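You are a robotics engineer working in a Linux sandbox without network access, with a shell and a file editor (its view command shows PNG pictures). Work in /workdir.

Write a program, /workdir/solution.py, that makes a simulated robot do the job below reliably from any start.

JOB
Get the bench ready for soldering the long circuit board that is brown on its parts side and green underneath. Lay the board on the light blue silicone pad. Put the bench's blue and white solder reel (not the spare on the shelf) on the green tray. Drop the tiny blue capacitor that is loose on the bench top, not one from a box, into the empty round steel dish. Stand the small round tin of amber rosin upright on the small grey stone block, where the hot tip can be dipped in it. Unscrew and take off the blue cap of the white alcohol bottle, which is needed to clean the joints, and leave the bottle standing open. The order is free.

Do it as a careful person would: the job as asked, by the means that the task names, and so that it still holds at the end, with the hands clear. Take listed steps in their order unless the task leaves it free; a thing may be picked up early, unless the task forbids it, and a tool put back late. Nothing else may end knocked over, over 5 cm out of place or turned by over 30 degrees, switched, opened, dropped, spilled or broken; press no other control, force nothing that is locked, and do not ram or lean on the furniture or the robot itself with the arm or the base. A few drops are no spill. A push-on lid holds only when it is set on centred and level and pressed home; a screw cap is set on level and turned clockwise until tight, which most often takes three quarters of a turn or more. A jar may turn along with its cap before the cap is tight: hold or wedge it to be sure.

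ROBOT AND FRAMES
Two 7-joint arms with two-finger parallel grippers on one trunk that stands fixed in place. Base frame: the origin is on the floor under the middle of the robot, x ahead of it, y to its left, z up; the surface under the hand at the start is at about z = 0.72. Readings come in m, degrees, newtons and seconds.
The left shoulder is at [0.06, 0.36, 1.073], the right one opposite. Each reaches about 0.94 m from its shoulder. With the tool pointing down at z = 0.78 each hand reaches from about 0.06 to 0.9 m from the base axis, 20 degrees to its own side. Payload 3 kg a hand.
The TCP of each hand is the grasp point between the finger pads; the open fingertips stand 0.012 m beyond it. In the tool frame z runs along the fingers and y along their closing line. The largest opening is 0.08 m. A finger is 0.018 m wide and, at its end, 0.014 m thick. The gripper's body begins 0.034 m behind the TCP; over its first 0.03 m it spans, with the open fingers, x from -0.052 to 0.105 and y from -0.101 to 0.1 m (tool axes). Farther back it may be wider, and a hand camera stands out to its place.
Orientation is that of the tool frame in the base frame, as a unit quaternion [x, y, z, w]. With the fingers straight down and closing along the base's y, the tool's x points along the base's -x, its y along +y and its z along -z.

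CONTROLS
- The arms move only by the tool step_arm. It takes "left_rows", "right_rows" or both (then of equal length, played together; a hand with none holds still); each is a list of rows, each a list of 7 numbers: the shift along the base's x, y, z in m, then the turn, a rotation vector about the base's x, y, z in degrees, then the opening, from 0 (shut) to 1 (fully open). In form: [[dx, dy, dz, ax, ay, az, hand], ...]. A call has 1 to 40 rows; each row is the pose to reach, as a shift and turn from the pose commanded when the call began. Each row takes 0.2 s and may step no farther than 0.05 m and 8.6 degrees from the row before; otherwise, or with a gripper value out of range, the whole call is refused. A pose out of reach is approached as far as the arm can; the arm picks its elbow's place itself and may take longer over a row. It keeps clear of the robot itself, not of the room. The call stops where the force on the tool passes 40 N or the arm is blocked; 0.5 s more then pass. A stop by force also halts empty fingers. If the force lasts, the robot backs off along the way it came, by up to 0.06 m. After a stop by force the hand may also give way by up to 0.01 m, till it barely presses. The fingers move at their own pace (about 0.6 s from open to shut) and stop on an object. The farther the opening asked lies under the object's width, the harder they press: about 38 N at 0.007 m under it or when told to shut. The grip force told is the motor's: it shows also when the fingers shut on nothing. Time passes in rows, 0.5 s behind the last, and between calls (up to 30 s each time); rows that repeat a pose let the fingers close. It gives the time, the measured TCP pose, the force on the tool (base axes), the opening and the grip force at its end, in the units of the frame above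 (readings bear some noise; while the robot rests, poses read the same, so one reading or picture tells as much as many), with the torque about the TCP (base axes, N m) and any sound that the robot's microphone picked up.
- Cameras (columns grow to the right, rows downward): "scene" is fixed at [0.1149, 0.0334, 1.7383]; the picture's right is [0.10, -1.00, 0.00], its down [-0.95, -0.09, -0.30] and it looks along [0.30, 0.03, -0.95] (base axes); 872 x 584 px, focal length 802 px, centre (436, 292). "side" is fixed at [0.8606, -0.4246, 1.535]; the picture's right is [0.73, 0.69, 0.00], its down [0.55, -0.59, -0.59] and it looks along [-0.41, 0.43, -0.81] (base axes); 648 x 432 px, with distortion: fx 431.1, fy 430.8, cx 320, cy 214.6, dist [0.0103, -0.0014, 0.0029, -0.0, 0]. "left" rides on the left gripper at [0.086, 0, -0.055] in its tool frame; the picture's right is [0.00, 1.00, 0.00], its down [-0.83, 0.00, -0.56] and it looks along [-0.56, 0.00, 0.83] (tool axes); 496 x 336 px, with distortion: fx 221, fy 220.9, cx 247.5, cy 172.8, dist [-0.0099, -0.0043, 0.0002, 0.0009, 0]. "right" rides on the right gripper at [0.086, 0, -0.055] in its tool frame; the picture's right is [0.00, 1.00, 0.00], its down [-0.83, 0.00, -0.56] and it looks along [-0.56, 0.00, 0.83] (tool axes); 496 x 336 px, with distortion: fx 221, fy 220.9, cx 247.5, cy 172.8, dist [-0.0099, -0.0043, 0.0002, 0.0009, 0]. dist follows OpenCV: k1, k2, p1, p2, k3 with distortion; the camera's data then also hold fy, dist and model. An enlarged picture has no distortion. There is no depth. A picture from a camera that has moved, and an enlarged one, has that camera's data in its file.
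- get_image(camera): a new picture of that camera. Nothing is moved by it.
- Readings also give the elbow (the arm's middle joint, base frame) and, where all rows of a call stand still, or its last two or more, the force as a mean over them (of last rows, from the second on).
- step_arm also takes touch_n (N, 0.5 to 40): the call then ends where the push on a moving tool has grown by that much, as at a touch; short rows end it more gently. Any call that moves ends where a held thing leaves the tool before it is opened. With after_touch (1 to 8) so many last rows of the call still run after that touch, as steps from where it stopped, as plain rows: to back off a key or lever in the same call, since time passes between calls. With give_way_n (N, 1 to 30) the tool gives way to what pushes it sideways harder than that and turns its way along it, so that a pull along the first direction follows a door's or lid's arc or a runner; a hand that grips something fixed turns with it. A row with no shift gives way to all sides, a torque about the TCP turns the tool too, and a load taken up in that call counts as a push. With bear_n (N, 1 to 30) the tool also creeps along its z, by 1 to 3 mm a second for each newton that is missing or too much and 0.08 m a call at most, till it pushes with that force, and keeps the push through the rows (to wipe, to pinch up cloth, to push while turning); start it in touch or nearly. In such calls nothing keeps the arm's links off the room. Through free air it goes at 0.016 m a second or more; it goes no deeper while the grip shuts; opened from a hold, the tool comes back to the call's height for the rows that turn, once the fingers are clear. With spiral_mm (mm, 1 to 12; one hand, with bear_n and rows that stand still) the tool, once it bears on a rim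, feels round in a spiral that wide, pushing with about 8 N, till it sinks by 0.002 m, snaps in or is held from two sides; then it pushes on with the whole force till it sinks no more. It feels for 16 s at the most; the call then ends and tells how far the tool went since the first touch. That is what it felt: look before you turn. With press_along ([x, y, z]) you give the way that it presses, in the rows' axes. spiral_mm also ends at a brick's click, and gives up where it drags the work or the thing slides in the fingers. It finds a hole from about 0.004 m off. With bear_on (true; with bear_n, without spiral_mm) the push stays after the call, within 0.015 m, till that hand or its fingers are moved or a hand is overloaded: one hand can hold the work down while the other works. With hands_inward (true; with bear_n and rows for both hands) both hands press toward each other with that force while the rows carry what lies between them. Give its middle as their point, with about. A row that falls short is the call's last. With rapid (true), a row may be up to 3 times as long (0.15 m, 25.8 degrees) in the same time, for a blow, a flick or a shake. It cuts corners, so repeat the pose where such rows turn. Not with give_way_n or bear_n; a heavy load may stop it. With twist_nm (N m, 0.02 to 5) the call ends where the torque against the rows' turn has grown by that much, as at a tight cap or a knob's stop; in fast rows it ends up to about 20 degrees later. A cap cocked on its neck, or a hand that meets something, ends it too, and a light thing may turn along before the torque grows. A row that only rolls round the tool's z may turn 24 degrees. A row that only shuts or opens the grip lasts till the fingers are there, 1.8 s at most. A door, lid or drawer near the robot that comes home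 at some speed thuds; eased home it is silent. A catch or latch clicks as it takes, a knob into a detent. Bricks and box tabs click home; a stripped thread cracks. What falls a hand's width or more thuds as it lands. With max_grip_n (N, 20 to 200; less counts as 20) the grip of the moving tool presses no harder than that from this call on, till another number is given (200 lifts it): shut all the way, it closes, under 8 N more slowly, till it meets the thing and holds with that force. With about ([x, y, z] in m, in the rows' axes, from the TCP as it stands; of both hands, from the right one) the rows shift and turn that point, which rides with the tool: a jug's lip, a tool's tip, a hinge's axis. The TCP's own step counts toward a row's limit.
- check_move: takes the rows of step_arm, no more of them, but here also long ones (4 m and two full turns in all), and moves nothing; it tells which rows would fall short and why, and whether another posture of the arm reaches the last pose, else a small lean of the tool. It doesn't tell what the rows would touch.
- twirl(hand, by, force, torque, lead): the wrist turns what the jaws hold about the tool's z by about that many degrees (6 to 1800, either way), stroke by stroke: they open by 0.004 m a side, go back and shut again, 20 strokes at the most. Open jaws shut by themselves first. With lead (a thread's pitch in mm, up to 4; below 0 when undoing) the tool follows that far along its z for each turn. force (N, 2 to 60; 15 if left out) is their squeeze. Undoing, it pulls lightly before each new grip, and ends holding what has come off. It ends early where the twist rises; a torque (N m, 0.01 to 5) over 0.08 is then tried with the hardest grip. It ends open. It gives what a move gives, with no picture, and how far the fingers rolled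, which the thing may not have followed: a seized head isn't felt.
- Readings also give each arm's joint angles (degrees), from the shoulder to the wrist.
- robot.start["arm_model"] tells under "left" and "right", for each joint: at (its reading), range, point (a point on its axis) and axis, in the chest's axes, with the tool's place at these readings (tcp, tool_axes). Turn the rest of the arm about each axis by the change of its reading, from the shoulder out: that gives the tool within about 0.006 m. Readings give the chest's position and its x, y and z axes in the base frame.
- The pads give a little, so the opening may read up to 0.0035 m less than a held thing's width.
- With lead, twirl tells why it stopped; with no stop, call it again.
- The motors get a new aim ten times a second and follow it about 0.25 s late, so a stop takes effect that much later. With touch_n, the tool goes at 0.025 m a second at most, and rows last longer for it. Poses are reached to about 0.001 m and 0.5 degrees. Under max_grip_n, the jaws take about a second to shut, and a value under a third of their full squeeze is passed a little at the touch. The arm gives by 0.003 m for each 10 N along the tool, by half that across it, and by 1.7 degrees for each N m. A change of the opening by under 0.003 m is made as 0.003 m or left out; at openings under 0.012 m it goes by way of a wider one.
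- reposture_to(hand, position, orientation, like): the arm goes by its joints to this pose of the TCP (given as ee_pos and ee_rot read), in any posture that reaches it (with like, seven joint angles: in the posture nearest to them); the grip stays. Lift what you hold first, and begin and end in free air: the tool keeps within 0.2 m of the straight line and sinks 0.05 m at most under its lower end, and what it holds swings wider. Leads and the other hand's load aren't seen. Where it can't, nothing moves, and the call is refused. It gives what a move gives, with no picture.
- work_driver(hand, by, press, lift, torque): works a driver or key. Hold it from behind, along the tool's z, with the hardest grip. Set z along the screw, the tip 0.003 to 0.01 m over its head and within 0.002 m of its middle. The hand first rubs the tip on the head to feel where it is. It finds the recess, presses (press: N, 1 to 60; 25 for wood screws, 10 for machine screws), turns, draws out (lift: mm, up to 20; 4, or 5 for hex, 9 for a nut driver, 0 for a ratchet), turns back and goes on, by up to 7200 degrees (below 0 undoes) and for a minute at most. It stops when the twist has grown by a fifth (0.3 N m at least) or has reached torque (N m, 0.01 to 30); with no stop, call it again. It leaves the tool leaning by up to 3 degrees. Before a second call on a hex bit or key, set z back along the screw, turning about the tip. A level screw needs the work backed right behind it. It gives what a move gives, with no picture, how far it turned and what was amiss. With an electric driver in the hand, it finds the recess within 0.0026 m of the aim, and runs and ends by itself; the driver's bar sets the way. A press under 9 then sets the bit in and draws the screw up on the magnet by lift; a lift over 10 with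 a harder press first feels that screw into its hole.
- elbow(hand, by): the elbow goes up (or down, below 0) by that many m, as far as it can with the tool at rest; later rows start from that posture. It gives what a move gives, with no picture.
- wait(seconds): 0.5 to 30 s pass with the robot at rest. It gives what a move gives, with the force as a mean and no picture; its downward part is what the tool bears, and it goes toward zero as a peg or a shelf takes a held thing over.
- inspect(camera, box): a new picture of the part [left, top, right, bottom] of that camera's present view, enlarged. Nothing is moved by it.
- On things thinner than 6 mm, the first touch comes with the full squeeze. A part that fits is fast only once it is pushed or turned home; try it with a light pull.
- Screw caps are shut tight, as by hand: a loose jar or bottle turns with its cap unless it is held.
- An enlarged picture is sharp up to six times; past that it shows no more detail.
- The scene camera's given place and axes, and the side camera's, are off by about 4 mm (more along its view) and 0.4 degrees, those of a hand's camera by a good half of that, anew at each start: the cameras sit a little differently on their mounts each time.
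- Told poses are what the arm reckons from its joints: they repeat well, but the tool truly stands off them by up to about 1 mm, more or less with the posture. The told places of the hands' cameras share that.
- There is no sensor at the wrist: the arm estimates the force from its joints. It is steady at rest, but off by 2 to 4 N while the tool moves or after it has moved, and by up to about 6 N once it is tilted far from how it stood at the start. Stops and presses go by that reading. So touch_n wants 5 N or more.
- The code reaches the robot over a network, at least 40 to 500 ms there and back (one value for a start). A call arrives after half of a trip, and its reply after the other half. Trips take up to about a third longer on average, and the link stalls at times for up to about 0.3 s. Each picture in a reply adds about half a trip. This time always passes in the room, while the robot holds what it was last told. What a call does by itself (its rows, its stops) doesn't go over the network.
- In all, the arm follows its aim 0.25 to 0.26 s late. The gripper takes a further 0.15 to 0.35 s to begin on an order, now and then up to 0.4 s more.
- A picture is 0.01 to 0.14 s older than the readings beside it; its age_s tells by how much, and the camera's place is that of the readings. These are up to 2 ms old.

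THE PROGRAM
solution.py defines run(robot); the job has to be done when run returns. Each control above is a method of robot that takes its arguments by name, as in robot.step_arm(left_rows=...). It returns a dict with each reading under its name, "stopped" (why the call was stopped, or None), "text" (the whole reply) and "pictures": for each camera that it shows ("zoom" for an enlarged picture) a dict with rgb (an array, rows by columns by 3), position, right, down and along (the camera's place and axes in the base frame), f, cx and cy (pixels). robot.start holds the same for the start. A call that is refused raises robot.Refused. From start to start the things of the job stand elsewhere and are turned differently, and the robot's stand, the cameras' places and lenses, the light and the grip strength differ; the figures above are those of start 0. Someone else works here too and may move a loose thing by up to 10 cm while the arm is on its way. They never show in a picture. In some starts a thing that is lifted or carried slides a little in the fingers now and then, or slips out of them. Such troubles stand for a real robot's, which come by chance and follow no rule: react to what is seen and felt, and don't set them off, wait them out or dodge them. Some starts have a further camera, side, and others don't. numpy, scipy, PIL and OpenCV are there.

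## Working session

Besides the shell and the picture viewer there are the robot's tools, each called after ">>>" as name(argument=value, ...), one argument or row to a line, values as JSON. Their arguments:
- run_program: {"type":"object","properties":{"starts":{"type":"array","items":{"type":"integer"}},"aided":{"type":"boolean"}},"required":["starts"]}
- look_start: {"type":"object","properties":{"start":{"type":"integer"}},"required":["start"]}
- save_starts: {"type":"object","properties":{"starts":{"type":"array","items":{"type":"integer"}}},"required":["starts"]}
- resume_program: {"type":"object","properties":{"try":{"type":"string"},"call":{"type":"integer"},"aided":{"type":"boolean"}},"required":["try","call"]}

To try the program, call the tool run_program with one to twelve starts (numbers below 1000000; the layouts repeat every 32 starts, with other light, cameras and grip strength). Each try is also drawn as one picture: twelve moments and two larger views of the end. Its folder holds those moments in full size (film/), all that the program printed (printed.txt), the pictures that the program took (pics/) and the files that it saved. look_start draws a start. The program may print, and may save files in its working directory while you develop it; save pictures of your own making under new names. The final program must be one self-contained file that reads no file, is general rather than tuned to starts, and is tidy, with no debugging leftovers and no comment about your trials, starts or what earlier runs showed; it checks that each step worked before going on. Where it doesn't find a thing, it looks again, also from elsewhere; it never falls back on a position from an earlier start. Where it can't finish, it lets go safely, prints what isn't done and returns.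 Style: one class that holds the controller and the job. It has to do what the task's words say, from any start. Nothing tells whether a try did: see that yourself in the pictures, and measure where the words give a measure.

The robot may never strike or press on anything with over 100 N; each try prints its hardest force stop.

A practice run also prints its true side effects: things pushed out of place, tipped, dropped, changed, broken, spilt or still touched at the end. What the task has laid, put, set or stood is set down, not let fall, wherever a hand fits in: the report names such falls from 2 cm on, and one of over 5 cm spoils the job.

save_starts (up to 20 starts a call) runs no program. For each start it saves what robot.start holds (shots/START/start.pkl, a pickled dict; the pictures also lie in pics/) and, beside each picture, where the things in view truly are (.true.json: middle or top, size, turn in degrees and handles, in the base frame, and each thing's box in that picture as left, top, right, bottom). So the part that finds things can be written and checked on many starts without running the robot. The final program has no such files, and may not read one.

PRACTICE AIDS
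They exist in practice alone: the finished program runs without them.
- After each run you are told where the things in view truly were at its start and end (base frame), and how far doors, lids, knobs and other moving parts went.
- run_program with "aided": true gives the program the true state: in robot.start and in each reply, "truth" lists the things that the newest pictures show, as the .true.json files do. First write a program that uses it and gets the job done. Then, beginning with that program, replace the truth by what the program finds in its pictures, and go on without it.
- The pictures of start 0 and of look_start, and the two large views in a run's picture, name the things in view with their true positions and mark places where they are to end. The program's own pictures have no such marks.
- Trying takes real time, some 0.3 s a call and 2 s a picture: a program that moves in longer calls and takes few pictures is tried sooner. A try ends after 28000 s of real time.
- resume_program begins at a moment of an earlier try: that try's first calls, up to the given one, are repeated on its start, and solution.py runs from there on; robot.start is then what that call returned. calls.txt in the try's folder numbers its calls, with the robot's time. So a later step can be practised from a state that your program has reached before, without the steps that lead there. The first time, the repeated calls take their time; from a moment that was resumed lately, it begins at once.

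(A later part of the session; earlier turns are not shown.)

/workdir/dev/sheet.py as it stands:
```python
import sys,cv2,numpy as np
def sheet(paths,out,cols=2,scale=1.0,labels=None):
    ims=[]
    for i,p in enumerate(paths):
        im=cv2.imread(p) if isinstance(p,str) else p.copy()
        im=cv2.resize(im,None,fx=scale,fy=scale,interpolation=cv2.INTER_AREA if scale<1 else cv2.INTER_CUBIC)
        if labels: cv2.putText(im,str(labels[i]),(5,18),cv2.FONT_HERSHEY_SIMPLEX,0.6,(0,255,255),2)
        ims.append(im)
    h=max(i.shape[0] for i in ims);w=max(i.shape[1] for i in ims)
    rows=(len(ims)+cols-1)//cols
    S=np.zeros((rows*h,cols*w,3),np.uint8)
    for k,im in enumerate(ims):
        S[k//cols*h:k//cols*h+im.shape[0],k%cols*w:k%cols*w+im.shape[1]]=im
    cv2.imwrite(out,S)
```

```bash
cd /workdir; dev/lg runs/008_start5 190| grep -A14 -m1 "PLAN tin"; echo; dev/lg runs/008_start5 230 | grep -A22 -m1 "PLAN bottle";  dev/lg runs/008_start3 230 | grep -B2 -A2 REFUSED; cat > dev/data.py <<'E'
import pickle,cv2,glob,numpy as np
def load(run):
    out=[]
    with open(run+'/pics.pkl','rb') as f:
        while True:
            try: d=pickle.load(f)
            except EOFError: break
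            d['pic']['rgb']=cv2.imdecode(d['pic']['rgb'],1); d['run']=run; out.append(d)
    return out
E
python3 -c "
import sys;sys.path.insert(0,'dev')
from data import *
from sheet import *
D=load('runs/008_start4')
D=[d for d in D if d['tag'].startswith(('sight','load'))]
sheet([d['pic']['rgb'][...,::-1] for d in D],'view/a.png',5,0.62,[d['tag'] for d in D])
"
```

```text
PLAN tin {'arm': 'left','tilt': 15,'along': 0,'pick': 165.0,'joints': [0.25,1.04,0.13,1.42,-0.3,0.43,-2.85],'place': 150.0,'mark': -0.6} 0.5s
50 70 l 5 [0.4828,-0.2174,1.0005] F [0.0,-1.0,-0.7] w 0.0581 0 q 47 34 9 81 -6 66 -33
51 74 repo l 0 [0.7465,0.0964,0.9998] F [0.1,-1.6,0.1] w 0.0581 0 q 14 30 9 92 -9 44 -169
52 76 l 7 [0.7458,0.0962,0.8212] F [0.7,-0.2,0.2] w 0.0581 0 q 16 46 6 93 -12 26 -166
53 inspect left sight tin 2.37 times
      * film capacitor [0.833,0.152,0.726] 94.0 0
54 78 l 4 [0.7669,0.0907,0.7688] F [1.0,0.6,0.5] w 0.0581 0 q 17 55 4 84 -10 26 -167
      * film capacitor [0.876,0.142,0.726] 103.0 0
55 81 l 16 [0.7671,0.0903,0.7433] F [1.6,-0.2,0.8] w 0.0581 0 q 18 59 4 82 -11 25 -166 TOUCH row 16
      * film capacitor [0.833,0.152,0.726] 94.0 0
      * film capacitor [0.876,0.142,0.726] 103.0 0
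56 82 l 4 [0.7673,0.0903,0.7438] F [1.1,-0.9,1.1] w 0.058 0 q 18 59 4 82 -11 24 -166 TOUCH row 3 
      * film capacitor [0.833,0.152,0.726] 94.0 0
      * film capacitor [0.876,0.142,0.726] 103.0 0
57 84 l 6 [0.7464,0.096,0.8209] F [0.3,-0.2,0.1] w 0.0581 0 q 16 46 6 93 -12 27 -166

PLAN bottle ('left',(105.0),(-1.15),array([-14., 34.,  1.,155., 93., 85.,-10.]),array([ 61., 26., -2.,122., 67., 24., 74.])) 0.3s
119 186 r 5 [0.3886,0.0207,0.9996] F [0.3,1.4,-0.7] w 0.0597 0 q 43 -2 6 133 1 50 -51
120 189 repo r 0 [0.3598,-0.5202,1.0997] F [-0.1,2.2,0.0] w 0.0597 0 q -29 -39 1 150 1 69 -29
121 194 repo l 0 [0.3543,0.2219,1.0] F [-0.4,0.1,-0.3] w 0.0186 0 q 78 -93 -97 152 163 -25 -82
122 196 l 3 [0.3532,0.2212,0.9398] F [-1.3,-0.5,-0.3] w 0.08 0 q 78 -98 -107 149 154 -26 -85
123 inspect left sight bottle 2.66 times
124 198 l 9 [0.3524,0.2214,0.8587] F [-1.6,0.8,0.4] w 0.08 0 q 82 -99 -124 140 164 -27 -111 left hand out of reach,approached as far as the arm can: row 6 (row 6: joint 2,5 at its end (1 is at the shoulder); short by 0.02 m and 1.
125 201 repo r 0 [0.3834,0.1118,0.9993] F [0.1,1.0,-0.6] w 0.0597 0 q 44 4 9 130 43 35 93 the left forearm leant on something,up to 13 N stops so far: 1
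126 202 r 3 [0.3833,0.1105,0.9324] F [0.1,1.6,0.5] w 0.0458 0 q 43 11 10 131 51 28 85 stops so far: 1
127 inspect right sight bottle 2.35 times
128 204 l 25 [0.3538,0.2208,0.8568] F [-2.0,0.5,-0.1] w 0.08 0 q 83 -99 -124 140 163 -27 -110 left hand out of reach,approached as far as the arm can: row 3 (row 3: joint 2,5 at its end (1 is at the shoulder); short by 0.006 m and
129 206 l 3 [0.3539,0.2209,0.8568] F [-1.9,0.6,-0.2] w 0.0 30 q 83 -99 -124 140 163 -27 -110 hardest press of base,trunk or arm so far: 39 N stops so far: 2
130 inspect right sight bottle 2.35 times
131 207 r 3 [0.3833,0.1105,0.9325] F [-0.1,2.1,0.1] w 0.0458 0 q 43 11 10 131 51 28 85 hardest press of base,trunk or arm so far: 39 N stops so far: 2
132 208 r 2 [0.3835,0.1101,0.958] F [1.1,1.7,-0.6] w 0.0458 0 q 43 8 10 131 48 30 88 hardest press of base,trunk or arm so far: 39 N stops so far: 2
133 210 r 5 [0.3911,0.0809,0.8905] F [-0.2,1.0,1.0] w 0.0458 0 q 40 14 11 133 58 25 75 hardest press of base,trunk or arm so far: 39 N stops so far: 2
134 211 l 3 [0.3539,0.2209,0.8568] F [-2.1,0.6,-0.5] w 0.08 0 q 83 -99 -124 140 163 -27 -110 hardest press of base,trunk or arm so far: 39 N stops so far: 2
135 212 l 7 [0.353,0.2209,0.8564] F [-1.8,0.6,-0.6] w 0.08 0 q 82 -99 -124 140 163 -27 -110 left hand out of reach,approached as far as the arm can: row 2 (row 2: joint 2,5 at its end (1 is at the shoulder); short by 0.012 m and 1
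136 214 l 5 [0.3531,0.2207,0.9998] F [-2.8,-1.1,-0.6] w 0.08 0 q 79 -91 -97 152 165 -25 -84 hardest press of base,trunk or arm so far: 39 N stops so far: 3
137 218 repo l 0 [0.3594,0.5199,1.0993] F [1.1,-0.9,0.9] w 0.08 0 q -29 -39 1 151 0 68 -28 hardest press of base,trunk or arm so far: 39 N stops so far: 3
PLAN bottle ('left',(30.0),(-1.39),array([  5., 50., -0.,105., 37.,105., 14.]),array([ 55., 27.,  1.,123.,-76., 13.,-82.])) 0.3s
138 220 r 4 [0.3903,0.0796,1.0011] F [-0.1,1.7,-0.1] w 0.0458 0 q 40 0 9 134 44 36 90 hardest press of base,trunk or arm so far: 39 N stops so far: 3
139 224 repo r 0 [0.3598,-0.5203,1.1] F [0.6,1.3,-0.2] w 0.0458 0 q -29 -39 1 151 1 69 -28 hardest press of base,trunk or arm so far: 39 N stops so far: 3
PLAN bottle ('left',(30.0),(-0.42),array([ -1., 50., -0.,106., 30.,106., 12.]),array([ 60., 33.,  1.,112.,-63., 17.,-92.])) 0.3s
113 193 l 5 [0.4028,-0.0662,0.9999] F [0.1,-1.6,-0.7] w 0.0799 0 q 29 5 23 124 -2 51 36
114 reposture_to REFUSED it found no way there; nothing moved
115 197 l 15 [0.4245,0.2597,1.0001] F [0.3,-1.7,-3.0] w 0.0799 0 q -4 24 1 114 32 122 21
116 198 l 3 [0.4247,0.2596,0.9398] F [0.3,-1.9,-3.1] w 0.0799 0 q -3 30 1 113 31 116 18
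```

View /workdir/view/a.png

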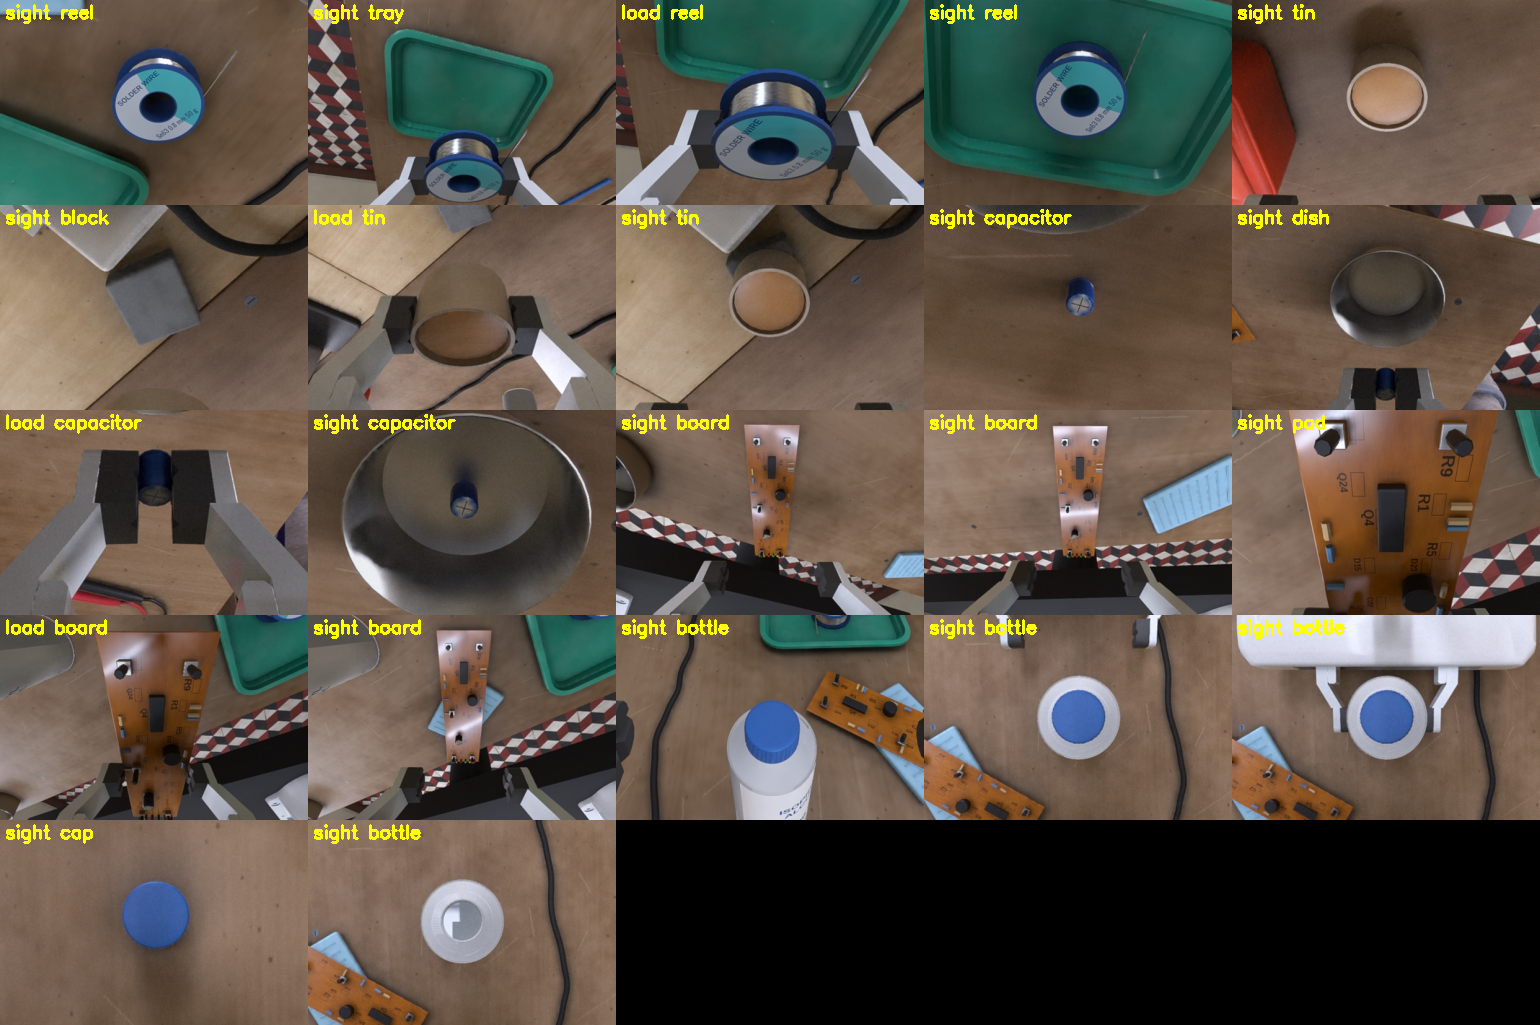

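```bash
cd /workdir; ls; ls dev runs shots | head -120; cat dev/p1_head.py dev/p2_ctrl.py
```

```text
dev
pics
runs
shots
solution.py
start0
view
dev:
__pycache__
aided.py
base.py
bik.py
build.sh
cl1.py
data.py
hand.pkl
handview.py
ik1.py
ik2.py
job.py
lg
ortho.py
p1_head.py
p2_ctrl.py
p3_see.py
p4_job.py
sheet.py
spy.py
tr.py

runs:
003_start8
004_start8
005_start8
006_start8
007_start11
008_start0
008_start1
008_start2
008_start3
008_start4
008_start5

shots:
0
1
10
11
12
13
14
15
16
17
18
19
2
20
21
22
23
24
25
26
27
28
29
3
30
31
32
33
34
35
36
37
38
39
4
5
6
7
8
9
"""Gets the bench ready for soldering: four things are put in place and the alcohol bottle is opened.

Lengths are in metres and angles in degrees. A tool pose is the array [x, y, z, heading, tilt]: the heading
is the way the hand's camera looks, and the tilt raises the camera's side from fingers-down to level.
"""
from types import SimpleNamespace

import cv2
import numpy as np
from scipy import ndimage
from scipy.optimize import least_squares
from scipy.spatial.transform import Rotation

BENCH = 0.72
CRUISE = 1.0
SIDES = {"left": 1, "right": -1}
FULL_OPENING = 0.08
HOVER = 0.085
HEADINGS = np.arange(-180.0, 180.0, 15.0)

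# Half sizes (one number for a round thing) and heights.
SHAPES = {
    "tray": ((0.083, 0.062), 0.015),
    "pad": ((0.045, 0.031), 0.008),
    "bottle": ((0.026,), 0.125),
    "board": ((0.088, 0.025), 0.016),
    "reel": ((0.0225,), 0.020),
    "dish": ((0.040,), 0.033),
    "tin": ((0.020,), 0.024),
    "block": ((0.020, 0.018), 0.014),
    "capacitor": ((0.005,), 0.0115),
    "cap": ((0.015,), 0.014),
}

# For each thing to carry: where it goes, how high it rests there, how far over its foot the fingertips
# end, and the openings before the grip and at the release.
CARRIES = {
    "reel": SimpleNamespace(goal="tray", rest=0.002, tips=0.002, before=0.064, after=0.058),
    "tin": SimpleNamespace(goal="block", rest=0.014, tips=0.005, before=0.058, after=0.054),
    "capacitor": SimpleNamespace(goal="dish", rest=0.006, tips=0.002, before=0.028, after=0.018),
    "board": SimpleNamespace(goal="pad", rest=0.008, tips=0.0, before=0.066, after=0.060),
}

HOLD_HEIGHT = 0.065
HOLD_TILT = 85.0
TURN_TILT = 30.0
HALF_STROKE = 40.0


def axes(poses):
    """The tool's rotation matrices at these poses."""
    poses = np.asarray(poses, float)
    angles = (poses[..., 3:] + [0, 180]).reshape(-1, 2)
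    return Rotation.from_euler("ZY", angles, degrees=True).as_matrix().reshape(poses.shape[:-1] + (3, 3))


def posed(xy, z, heading, tilt):
    xy = np.asarray(xy, float)
    return np.stack(np.broadcast_arrays(xy[..., 0], xy[..., 1], z, heading, tilt), -1)


def raised(poses, by):
    return poses + np.array([0, 0, by, 0, 0])


def backed(poses, by):
    """The poses drawn back along the fingers."""
    out = np.array(poses, float)
    out[..., :3] -= by * axes(poses)[..., 2]
    return out


def direction(angle):
    return np.stack([np.cos(np.radians(angle)), np.sin(np.radians(angle))], -1)


def wrapped(angle, period=360.0):
    return (angle + period / 2) % period - period / 2


def box_points(low, high, step=0.012):
    """Points on the faces of a box."""
    grid = [np.linspace(a, b, int(np.ceil((b - a) / step)) + 1) for a, b in zip(low, high)]
    points = np.stack(np.meshgrid(*grid), -1).reshape(-1, 3)
    return points[((points == low) | (points == high)).any(1)]


def outline_distance(name, thing, xy):
    """Signed level distance from the outline of a thing."""
    half = np.array(SHAPES[name][0])
    offset = xy - thing.xy
    if len(half) == 1:
        return np.linalg.norm(offset, axis=-1) - half[0]
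    over = np.abs(offset @ direction([thing.yaw, thing.yaw + 90]).T) - half
    return np.linalg.norm(np.maximum(over, 0), axis=-1) + np.minimum(over.max(-1), 0)


class BenchJob:
    """The controller of both arms and the job that they do."""

    def __init__(self, robot):
        self.robot = robot
        self.reading = robot.start
        self.chain = {arm: self.read_chain(arm) for arm in SIDES}
        self.command = {}
        self.opening = {arm: self.width(arm) for arm in SIDES}
        self.mount = {arm: np.zeros(6) for arm in SIDES}
        self.things = {}
        self.clutter = []
        for arm in SIDES:
            self.resync(arm)

    # ---- Readings ----

    def position(self, arm):
        return np.array(self.reading[arm + "_ee_pos"])

    def rotation(self, arm):
        return Rotation.from_quat(self.reading[arm + "_ee_rot"]).as_matrix()

    def pose(self, arm, near=0.0):
        """The measured pose, with the heading counted within half a turn of `near`."""
        frame = self.rotation(arm)
        heading = np.degrees(np.arctan2(-frame[0, 1], frame[1, 1]))
        tilt = np.degrees(np.arctan2(frame[2, 0], -frame[2, 2]))
        return np.array([*self.position(arm), near + wrapped(heading - near), tilt])

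    def joints(self, arm):
        return np.radians(self.reading[arm + "_joint angles"])

    def width(self, arm):
        return self.reading[arm + "_gripper_width"]

    def force(self, arm):
        return np.array(self.reading[arm + "_contact_force"])

    def holds(self, arm, name):
        return -0.005 < self.width(arm) - 2 * SHAPES[name][0][-1] < 0.003

    # ---- Kinematics ----

    def read_chain(self, arm):
        model = self.robot.start["arm_model"][arm]
        chest = np.array(self.robot.start["chest position"])
        axis = np.array(model["axis"])
        axis /= np.linalg.norm(axis, axis=1, keepdims=True)
        limits = np.radians(model["range"])
        limits[3, 0] = np.radians(27)  # The arm is fully stretched here.
        return SimpleNamespace(
            at=np.radians(model["at"]), limits=limits, point=model["point"] + chest, axis=axis,
            cross=np.array([np.cross(np.eye(3), a) for a in axis]), tcp=model["tcp"] + chest,
            frame=Rotation.from_matrix(np.transpose(model["tool_axes"])).as_matrix())

    def forward(self, arm, joints):
        """For rows of joint angles: the TCP, the tool's axes, and each joint's point and axis."""
        chain = self.chain[arm]
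        turn, shift = np.tile(np.eye(3), (len(joints), 1, 1)), np.zeros((len(joints), 3))
        points, hinges = [], []
        for i, cross in enumerate(chain.cross):
            points.append(turn @ chain.point[i] + shift)
            hinges.append(turn @ chain.axis[i])
            angle = (joints[:, i] - chain.at[i])[:, None, None]
            turn = turn @ (np.eye(3) + np.sin(angle) * cross + (1 - np.cos(angle)) * (cross @ cross))
            shift = points[-1] - turn @ chain.point[i]
        return turn @ chain.tcp + shift, turn @ chain.frame, np.stack(points, 1), np.stack(hinges, 1)

    def inverse(self, arm, poses, joints, rounds=50):
        """Joint angles for the poses, from the given ones on, and the ease of each: the degrees that are
        left to the nearest joint limit, or minus the millimetres by which the pose is missed."""
        low, high = self.chain[arm].limits.T
        frames = axes(poses)
        for left in range(rounds, 0, -1):
            tcp, frame, points, hinges = self.forward(arm, joints)
            twist = Rotation.from_matrix(frames @ frame.swapaxes(1, 2)).as_rotvec()
            error = np.hstack([poses[:, :3] - tcp, 0.25 * twist])
            columns = np.concatenate([np.cross(hinges, tcp[:, None] - points), 0.25 * hinges], 2)
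            jacobian = columns.swapaxes(1, 2)
            relax = -0.25 * ((2 * joints - low - high) / (high - low)) ** 5
            relax[:, 2] -= 0.3 * joints[:, 2]
            relax = relax[..., None] * (left > 10)
            rest = np.linalg.solve(jacobian @ columns + 1e-4 * np.eye(6), error[..., None] - jacobian @ relax)
            step = (relax + columns @ rest)[..., 0]
            step /= np.maximum(1, np.abs(step).max(1, keepdims=True) / 0.4)
            joints = np.clip(joints + step, low, high)
        missed = 1000 * np.linalg.norm(error, axis=1)
        return joints, np.where(missed < 1, np.degrees(np.minimum(joints - low, high - joints).min(1)), -missed)

    def postures(self, arm, poses):
        """The easiest elbow-up posture for each pose, and its ease."""
        chain = self.chain[arm]
        seeds = np.radians([[0, 25, 0, 115, roll, 60, spin] for roll in (-70, 0, 70) for spin in (-150, -45, 60)])
        wrist = backed(poses, 0.2)[:, :2] - chain.point[0, :2]
        joints = np.tile(seeds, (len(poses), 1))
        joints[:, 0] = np.repeat(np.arctan2(wrist[:, 1], wrist[:, 0]) * chain.axis[0, 2], len(seeds))
        joints, ease = self.inverse(arm, np.repeat(poses, len(seeds), 0), joints)
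        ease = np.minimum(ease, 90 - np.degrees(np.abs(joints[:, 2])))
        best = ease.reshape(len(poses), -1).argmax(1) + len(seeds) * np.arange(len(poses))
        return joints[best], ease[best]

    def heading_change(self, arm, start, end):
        """How far, and which way round, the heading turns between two postures."""
        frames = self.forward(arm, np.linspace(start, end, 12))[1]
        heading = np.unwrap(np.arctan2(-frames[:, 0, 1], frames[:, 1, 1]))
        return np.degrees(heading[-1] - heading[0])

    # ---- Free space ----

    @staticmethod
    def hand_points(poses, opening):
        """Points on the fingers, the gripper's body, its camera and the wrist at each pose."""
        half = opening / 2
        finger = np.vstack([box_points([-0.009, half - 0.004, -0.006], [0.009, half + 0.014, 0.012], 0.006),
                            box_points([-0.011, half + 0.010, -0.034], [0.011, half + 0.027, -0.018])])
        wrist = [[*(0.045 * way), z] for way in direction(HEADINGS) for z in np.arange(-0.107, -0.26, -0.025)]
        points = np.vstack([
            finger, finger * [1, -1, 1], wrist,
            box_points([-0.020, -0.103, -0.112], [0.020, 0.103, -0.034], 0.016),
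            box_points([-0.053, -0.016, -0.081], [-0.028, 0.016, -0.045]),
            box_points([0.030, -0.005, -0.090], [0.077, 0.005, -0.070], 0.02),
            box_points([0.077, -0.013, -0.081], [0.110, 0.013, -0.048]),
            box_points([-0.036, 0.045, -0.150], [0.036, 0.090, -0.110], 0.025)])
        return poses[..., None, :3] + points @ axes(poses).swapaxes(-1, -2)

    def arm_balls(self, arm, joints):
        """Centres of balls of 0.055 m radius that cover the wrist, the forearm and the elbow."""
        tcp, frame, points, hinges = self.forward(arm, joints)
        wrist, forearm, across = points[:, 4], points[:, 3] - points[:, 4], hinges[:, 5]
        balls = [wrist + share * forearm for share in (0, 0.4, 0.6, 0.8, 1)]
        balls += [wrist - 0.08 * across, wrist + 0.2 * forearm - 0.07 * across]
        return np.stack(balls + [tcp - back * frame[..., 2] for back in (0.16, 0.24)], 1)

    def gap(self, points, skip=()):
        """The least distance of each set of points from the things and the clutter on the bench."""
        xy, height = points[..., :2], points[..., 2] - BENCH
        blocks = [(outline_distance(name, thing, xy), thing.foot + SHAPES[name][1], 1.0)
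                  for name, thing in self.things.items() if name not in skip]
        blocks += [(self.map_value(distance, xy), top, 0.3) for distance, top in self.clutter]
        least = np.ones(points.shape[:-2])
        for beside, top, sureness in blocks:
            over = height - top
            distance = np.hypot(np.maximum(beside, 0), np.maximum(over, 0))
            least = np.minimum(least, (distance + sureness * np.minimum(np.maximum(beside, over), 0)).min(-1))
        return least

    # ---- Motion ----

    def resync(self, arm):
        self.command[arm] = (self.position(arm), self.rotation(arm))

    def steps(self, start, waypoints, pace):
        """Poses along straight legs through the waypoints, one for each row."""
        poses = [start]
        for waypoint in waypoints:
            change = waypoint - poses[-1]
            count = max(np.linalg.norm(change[:3]) / pace, np.linalg.norm(change[3:]) / 7.5, 1)
            poses.extend(np.linspace(poses[-1], waypoint, int(np.ceil(count)) + 1)[1:])
        return np.array(poses[1:])

    def rows(self, arm, poses):
        position, frame = self.command[arm]
        turns = Rotation.from_matrix(axes(poses) @ frame.T).as_rotvec(degrees=True)
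        hand = np.full((len(poses), 1), np.clip(self.opening[arm] / FULL_OPENING, 0, 1))
        return np.hstack([poses[:, :3] - position, turns, hand]).tolist()

    def move(self, arm, *waypoints, pace=0.035, **guard):
        """Takes the tool through the waypoints; False if the move was stopped on the way."""
        poses = self.steps(self.pose(arm, waypoints[0][3]), waypoints, pace)
        while len(poses):
            count = min(39, np.argmax(np.append(np.abs(poses[:, 3] - poses[0, 3]) > 160, True)))
            rows = self.rows(arm, poses[:count])
            self.reading = self.robot.step_arm(**{arm + "_rows": rows + rows[-1:]}, **guard)
            aim, poses = poses[count - 1], poses[count:]
            self.command[arm] = (aim[:3], axes(aim))
            if self.reading["stopped"] or "out of reach" in self.reading["text"]:
                self.resync(arm)
            off = np.abs(self.pose(arm, aim[3]) - aim)
            if self.reading["stopped"] or off[:3].max() > 0.01 or off[3:].max() > 5:
                self.resync(arm)
                return False
        return True

    def grip(self, arm, opening):
        self.opening[arm] = opening
        row = [0, 0, 0, 0, 0, 0, min(1.0, opening / FULL_OPENING)]
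        self.reading = self.robot.step_arm(**{arm + "_rows": [row] * 3})

    def rise(self, arm):
        """Lifts the hand over everything on the bench."""
        pose = self.pose(arm)
        if pose[2] < CRUISE - 0.03:
            self.move(arm, raised(pose, CRUISE - pose[2]), pace=0.045)

    def swing(self, arm, pose, joints=None):
        """Takes the empty hand to a pose high over the bench, by its joints."""
        self.rise(arm)
        if joints is None:
            joints = self.postures(arm, pose[None])[0][0]
        try:
            self.reading = self.robot.reposture_to(
                hand=arm, position=pose[:3].tolist(), like=np.degrees(joints).tolist(),
                orientation=Rotation.from_matrix(axes(pose)).as_quat().tolist())
        except self.robot.Refused:
            start = self.pose(arm, pose[3] - self.heading_change(arm, self.joints(arm), joints))
            return self.move(arm, start, pose)
        self.resync(arm)
        return not self.reading["stopped"]

    def park(self, arm):
        pose = posed([0.36, 0.52 * SIDES[arm]], 1.1, 0, 0)
        if np.linalg.norm(self.position(arm) - pose[:3]) > 0.02:
            self.swing(arm, pose)

    def approach(self, arm, pose, joints):
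        """Brings the empty hand to a pose near the bench: straight if it is close by, else from above."""
        change = np.abs(self.pose(arm, pose[3]) - pose)
        if change[:3].max() > 0.03 or change[3:].max() > 20:
            above = raised(pose, max(0, CRUISE - pose[2]))
            if not self.swing(arm, above, self.inverse(arm, above[None], joints[None])[0][0]):
                return False
        return self.move(arm, pose)
```

```bash
cd /workdir; cat dev/p3_see.py dev/p4_job.py; cat dev/build.sh solution.py
```

```text
    # ---- Looking ----

    def look(self, arm, box):
        picture = dict(self.robot.inspect(camera=arm, box=[int(round(edge)) for edge in box])["pictures"]["zoom"])
        return picture

    def look_at(self, arm, point, radius):
        lens = self.robot.start["pictures"][arm]
        offset = (point - self.position(arm)) @ self.rotation(arm) - [0.086, 0, -0.055]
        scale = lens["f"] / (offset @ [-0.562, 0, 0.827])
        centre = np.array([lens["cx"] + scale * offset[1], lens["cy"] + scale * offset @ [-0.827, 0, -0.562]])
        size = np.array(lens["rgb"].shape[1::-1])
        half = np.minimum(radius * scale * size / size[1], size / 2)
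        centre = np.clip(centre, half, size - half)
        return self.look(arm, [*(centre - half), *(centre + half)])

    def station(self, camera, heading, tilt):
        pose = posed(camera[:2], camera[2], heading, tilt)
        pose[:3] -= axes(pose) @ [0.086, 0, -0.055]
        return pose

    # ---- Carrying ----

    def grasp_pose(self, name, thing, foot, heading, tilt, along=0.0):
        """Where the tool stands to hold a thing whose foot is that far over the bench. A tilted tool holds
        it far out between the pads, which adds to the reach."""
        lean = np.radians(tilt)
        height = BENCH + foot + CARRIES[name].tips + 0.009 * np.sin(lean) + 0.012 * np.cos(lean)
        return posed(thing.xy + (along + 0.01 * np.sin(lean)) * direction(heading), height, heading, tilt)

    def load_points(self, name, poses, along):
        """Points on the underside of a held thing."""
        half = SHAPES[name][0]
        points = box_points([along - half[0], -half[-1], 0.012], [along + half[0], half[-1], 0.017])
        return poses[..., None, :3] + points @ axes(poses).swapaxes(-1, -2)

    def rate(self, arm, poses, opening, skip, load=None):
        """Postures for poses at the bench, and a mark for each that grows with free space and ease."""
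        joints, ease = self.postures(arm, poses)
        stages = np.stack([poses, raised(poses, 0.025), backed(poses, HOVER)], 1)
        gap = self.gap(self.hand_points(stages, opening), skip).min(1)
        if load is not None:
            gap = np.minimum(gap, self.gap(load, skip) + 0.003)
        room = np.interp(gap, [-0.02, 0, 0.005, 0.012, 0.03], [-20, -4, -1.2, -0.3, 0])
        return joints, room + np.interp(ease, [-12, -8, 0, 10, 25, 50], [-99, -8, -3, -1.2, -0.3, 0])

    def plan_carry(self, name, failed):
        """Chooses the arm, the tilt and the headings for taking a thing and for setting it down."""
        carry = CARRIES[name]
        thing, goal = self.things[name], self.things[carry.goal]
        best = None
        if name == "board":
            grips = [(0, along) for along in (0, 0.02, -0.02, 0.04, -0.04, 0.06, -0.06)]
            picks, places = thing.yaw + np.array([0.0, 180.0]), goal.yaw + HEADINGS
            skew = np.abs(wrapped(HEADINGS, 180)) / 60
        else:
            grips = [(tilt, 0) for tilt in (0, 15, 25, 35, 42)]
            picks, places, skew = HEADINGS, HEADINGS, 0
        for tilt, along in grips:
            awkward = tilt / 60 + 25 * abs(along)
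            if best and best.mark > -awkward - 0.3:
                break
            for arm in SIDES:
                shoulder = self.chain[arm].point[0, :2]
                if max(np.linalg.norm(end.xy - shoulder) for end in (thing, goal)) > 0.82 + tilt / 350 + abs(along):
                    continue
                pick = self.grasp_pose(name, thing, thing.foot, picks, tilt, along)
                place = self.grasp_pose(name, goal, carry.rest, places, tilt, along)
                pick_joints, pick_mark = self.rate(arm, pick, carry.before, [name])
                place_joints, place_mark = self.rate(arm, place, carry.after, [name, carry.goal],
                                                     self.load_points(name, place, along))
                for old in failed:
                    pick_mark -= 0.7 * (old.arm == arm and old.tilt == tilt) * (abs(wrapped(picks - old.pick)) < 20)
                spin = np.abs(pick_joints[:, None, 6] - place_joints[:, 6])
                marks = pick_mark[:, None] + place_mark - skew - 0.08 * spin - awkward
                i, j = np.unravel_index(marks.argmax(), marks.shape)
                if marks[i, j] > (best.mark if best else -25):
                    turn = self.heading_change(arm, pick_joints[i], place_joints[j])
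                    best = SimpleNamespace(arm=arm, tilt=tilt, along=along, pick=picks[i], joints=pick_joints[i],
                                           place=picks[i] + turn, mark=marks[i, j])
        return best

    def haul(self, arm, name, end, along=0.0):
        """Carries a held thing to a pose, no higher than what lies on the way calls for."""
        start = self.pose(arm, self.heading)
        for height in max(start[2], end[2]) + np.arange(0, 0.15, 0.02):
            legs = [raised(pose, height - pose[2]) for pose in (start, end)]
            way = self.steps(legs[0], legs[1:], 0.02)
            points = np.concatenate([self.hand_points(way, self.width(arm)), self.load_points(name, way, along)], 1)
            if self.gap(points, [name]).min() > 0.02:
                break
        self.heading = end[3]
        return self.move(arm, *legs, end, pace=0.03) and self.holds(arm, name)

    def feel_down(self, arm, pose, past=0.003):
        """Lowers the tool gently to a little below the pose. Tells how far over the pose it met something."""
        for _ in range(3):
            before = self.position(arm)[2]
            if self.move(arm, raised(pose, -past), pace=0.002, touch_n=5):
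                break
            if self.position(arm)[2] < pose[2] + 0.0015 or self.position(arm)[2] > before - 0.0007:
                break
        return self.position(arm)[2] - pose[2]

    def pick(self, name, plan):
        arm, thing = plan.arm, self.things[name]
        self.heading = plan.pick + (wrapped(thing.yaw - plan.pick, 180) if name == "board" else 0)
        pose = self.grasp_pose(name, thing, thing.foot, self.heading, plan.tilt, plan.along)
        arrived = self.move(arm, raised(pose, SHAPES[name][1] + 0.006), pace=0.02)
        if arrived and name == "board":
            arrived = self.move(arm, raised(pose, 0.004), touch_n=8) and abs(self.feel_down(arm, pose)) < 0.0025
        elif arrived:
            arrived = self.feel_down(arm, pose, past=0) < 0.003
        if arrived:
            self.grip(arm, 0)
            if self.holds(arm, name):
                self.move(arm, raised(pose, 0.012), pace=0.006)
                if self.holds(arm, name):
                    return True
            self.grip(arm, CARRIES[name].before)
        self.move(arm, raised(pose, 0.03), backed(pose, HOVER), pace=0.02)
        return False

    def place(self, name, plan):
        arm, carry = plan.arm, CARRIES[name]
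        for _ in range(4):
            goal = self.things[carry.goal]
            pose = self.grasp_pose(name, goal, carry.rest, plan.place, plan.tilt, plan.along)
            if not self.haul(arm, name, backed(pose, HOVER), plan.along):
                return False
            if not self.sight(arm, carry.goal):
                self.search(carry.goal)
            if np.linalg.norm(self.things[carry.goal].xy - goal.xy) < 0.012:
                break
        pose = self.grasp_pose(name, self.things[carry.goal], carry.rest, plan.place, plan.tilt, plan.along)
        self.sight_load(arm, name)
        self.move(arm, raised(pose, SHAPES[carry.goal][1] - carry.rest + 0.014), pace=0.02)
        over = self.feel_down(arm, pose)
        if name == "board":
            self.move(arm, raised(pose, over + 0.0012))
        self.grip(arm, carry.after)
        self.things[name] = SimpleNamespace(xy=self.things[carry.goal].xy, yaw=plan.place, foot=carry.rest)
        self.move(arm, raised(pose, 0.035), backed(pose, HOVER), pace=0.02)
        return self.sight(arm, name)

    def carry(self, name):
        failed = []
        for _ in range(5):
            plan = self.plan_carry(name, failed)
            if plan is None:
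                return False
            arm, thing = plan.arm, self.things[name]
            self.park(self.other(arm))
            self.opening[arm] = CARRIES[name].before
            pose = self.grasp_pose(name, thing, thing.foot, plan.pick, plan.tilt, plan.along)
            if not self.approach(arm, backed(pose, HOVER), plan.joints):
                failed.append(plan)
                continue
            if not self.sight(arm, name):
                self.search(name)
                continue
            if np.linalg.norm(self.things[name].xy - thing.xy) > 0.012:
                continue
            if self.pick(name, plan) and self.place(name, plan):
                return True
            failed.append(plan)
            self.search(name)
        return False

    @staticmethod
    def other(arm):
        return "left" if arm == "right" else "right"

    # ---- The bottle ----

    def cap_pose(self, heading):
        return posed(self.things["bottle"].xy + 0.0015 * direction(heading), BENCH + 0.1255, heading, TURN_TILT)

    def plan_opening(self, failed):
        """Chooses the hand that holds the bottle and the side that it comes from. The other hand leans
        away from it, so that it can swing round the cap clear of the holder's camera."""
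        best = None
        hold = posed(self.things["bottle"].xy + 0.003 * direction(HEADINGS), BENCH + HOLD_HEIGHT, HEADINGS, HOLD_TILT)
        room = self.gap(self.hand_points(np.stack([hold, backed(hold, 0.03), backed(hold, 0.06)], 1), FULL_OPENING),
                        ["bottle"]).min(1)
        for holder in SIDES:
            turner = self.other(holder)
            hold_joints, ease = self.postures(holder, hold)
            back_joints, back_ease = self.inverse(holder, backed(hold, 0.06), hold_joints)
            holder_balls = np.concatenate([self.arm_balls(holder, q) for q in (hold_joints, back_joints)], 1)
            turn_joints, turn_ease = self.postures(turner, self.cap_pose(HEADINGS + 180))
            eases = [ease, back_ease, turn_ease]
            gaps = [room, self.gap(holder_balls, ["bottle"]) - 0.048, holder_balls[..., 2].min(1) - BENCH - 0.05,
                    np.hypot(np.maximum(holder_balls[..., 0] - 0.16, 0), holder_balls[..., 2] - 0.74).min(1) - 0.08]
            for stroke in (-HALF_STROKE, HALF_STROKE):
                joints, stroke_ease = self.inverse(turner, self.cap_pose(HEADINGS + 180 + stroke), turn_joints)
                eases.append(np.minimum(stroke_ease, 90 - np.degrees(np.abs(joints - turn_joints).max(1))))
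                apart = np.linalg.norm(self.arm_balls(turner, joints)[:, :, None] - holder_balls[:, None], axis=-1)
                gaps.append(apart.min((1, 2)) - 0.15)
            marks = (np.interp(np.min(gaps, 0), [-0.02, 0, 0.006, 0.015, 0.03], [-20, -5, -1.5, -0.3, 0])
                     + np.interp(np.min(eases, 0), [-1, 0, 10, 25, 50], [-99, -8, -2, -0.5, 0]))
            for old in failed:
                marks -= (old.holder == holder) * (np.abs(wrapped(HEADINGS - old.heading)) < 20)
            i = marks.argmax()
            if marks[i] > (best.mark if best else -15):
                best = SimpleNamespace(holder=holder, turner=turner, heading=HEADINGS[i], mark=marks[i],
                                       hold_joints=back_joints[i], turn_joints=turn_joints[i])
        return best

    def unscrew(self, plan):
        """Turns the cap stroke by stroke until a light pull takes it off."""
        arm, middle = plan.turner, plan.heading + 180
        arc = self.cap_pose(middle + np.linspace(-HALF_STROKE, HALF_STROKE, 12))
        if not (self.move(arm, raised(arc[0], 0.025), pace=0.02) and self.feel_down(arm, arc[0], past=0) < 0.003):
            return False
        for _ in range(14):
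            self.grip(arm, 0)
            if not self.holds(arm, "cap"):
                return False
            self.move(arm, *[raised(pose, 0.00007 * i) for i, pose in enumerate(arc)][1:])
            height, pull = self.position(arm)[2], self.force(plan.holder)[2] - self.force(arm)[2]
            self.move(arm, raised(arc[-1], 0.005), pace=0.002)
            self.robot.log('PULL', round(self.position(arm)[2] - height,4), self.force(plan.holder)[2] - self.force(arm)[2] - pull, self.position(plan.holder))
            if self.position(arm)[2] - height > 0.003 and self.move(arm, raised(arc[-1], 0.025), pace=0.003, touch_n=8):
                return True
            self.move(arm, arc[-1])
            self.grip(arm, 0.042)
            self.move(arm, *arc[-2::-1])
        return False

    def cap_spot(self, arm):
        grid = np.stack(np.meshgrid(*[np.arange(-0.24, 0.25, 0.02)] * 2), -1).reshape(-1, 2)
        poses = posed(self.things["bottle"].xy + grid, BENCH + 0.0145, self.heading, TURN_TILT)
        poses = poses[self.map_value(self.bare, poses[:, :2]) > 0.025]
        gap = self.gap(self.hand_points(poses, 0.045))
        ease = self.inverse(arm, poses, np.tile(self.joints(arm), (len(poses), 1)))[1]
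        free = self.map_value(self.bare, poses[:, :2])
        for name, thing in self.things.items():
            free = np.minimum(free, outline_distance(name, thing, poses[:, :2]))
        far = np.linalg.norm(poses[:, :2] - self.things["bottle"].xy, axis=1)
        return poses[(np.minimum(gap, 0.03) * 2 + np.minimum(free, 0.05) + np.minimum(ease, 20) / 400 - far / 10).argmax()]

    def open_bottle(self):
        failed = []
        for _ in range(4):
            plan = self.plan_opening(failed)
            if plan is None:
                return False
            holder, turner, bottle = plan.holder, plan.turner, self.things["bottle"]
            self.park(turner)
            self.opening[holder], self.opening[turner] = FULL_OPENING, 0.046
            watch = backed(self.cap_pose(plan.heading + 180), 0.1)
            hold = posed(self.things["bottle"].xy + 0.003 * direction(plan.heading), BENCH + HOLD_HEIGHT, plan.heading, HOLD_TILT)
            self.approach(holder, raised(backed(hold, 0.06), 0.15), plan.hold_joints)
            self.sight(holder, "bottle")
            if np.linalg.norm(self.things["bottle"].xy - bottle.xy) > 0.012:
                continue
            self.move(holder, backed(hold, 0.06), pace=0.02)
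            self.approach(turner, watch, plan.turn_joints)
            self.sight(turner, "bottle")
            if np.linalg.norm(self.things["bottle"].xy - bottle.xy) > 0.015:
                self.park(turner)
                continue
            hold = posed(self.things["bottle"].xy + 0.003 * direction(plan.heading), BENCH + HOLD_HEIGHT, plan.heading, HOLD_TILT)
            self.move(holder, backed(hold, 0.045), hold, pace=0.005, touch_n=8)
            self.grip(holder, 0)
            self.sight(turner, "bottle")
            off = self.holds(holder, "bottle") and self.unscrew(plan)
            if not off:
                self.grip(turner, 0.046)
                self.move(turner, raised(self.pose(turner), 0.025))
            self.move(turner, posed(watch[:2] + 0.03 * direction(watch[3]), BENCH + 0.17, *watch[3:]), pace=0.02)
            self.grip(holder, FULL_OPENING)
            self.move(holder, backed(hold, 0.06), pace=0.012)
            self.park(holder)
            if off:
                self.heading = watch[3]
                spot = self.cap_spot(turner)
                self.haul(turner, "cap", raised(spot, 0.015))
                self.feel_down(turner, spot, 0.005)
                self.grip(turner, 0.044)
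                self.things["cap"] = SimpleNamespace(xy=spot[:2], yaw=0, foot=0)
                self.move(turner, raised(spot, 0.03), backed(spot, HOVER), pace=0.02)
                self.sight(turner, "cap")
                self.rise(turner)
                self.approach(turner, watch, plan.turn_joints)
                self.sight(turner, "bottle")
                return True
            failed.append(plan)
        return False

    def run(self):
        self.survey()
        for name in CARRIES:
            print(name, self.carry(name))
        print("bottle", self.open_bottle())
        self.survey(False)
        for arm in SIDES:
            self.park(arm)


def run(robot):
    BenchJob(robot).run()
cd /workdir/dev; cat p1_head.py p2_ctrl.py p3_see.py p4_job.py > job.py
import sys; sys.path.insert(0,'/workdir/dev')
from aided import run as _run
def run(robot):
    _run(robot)
```

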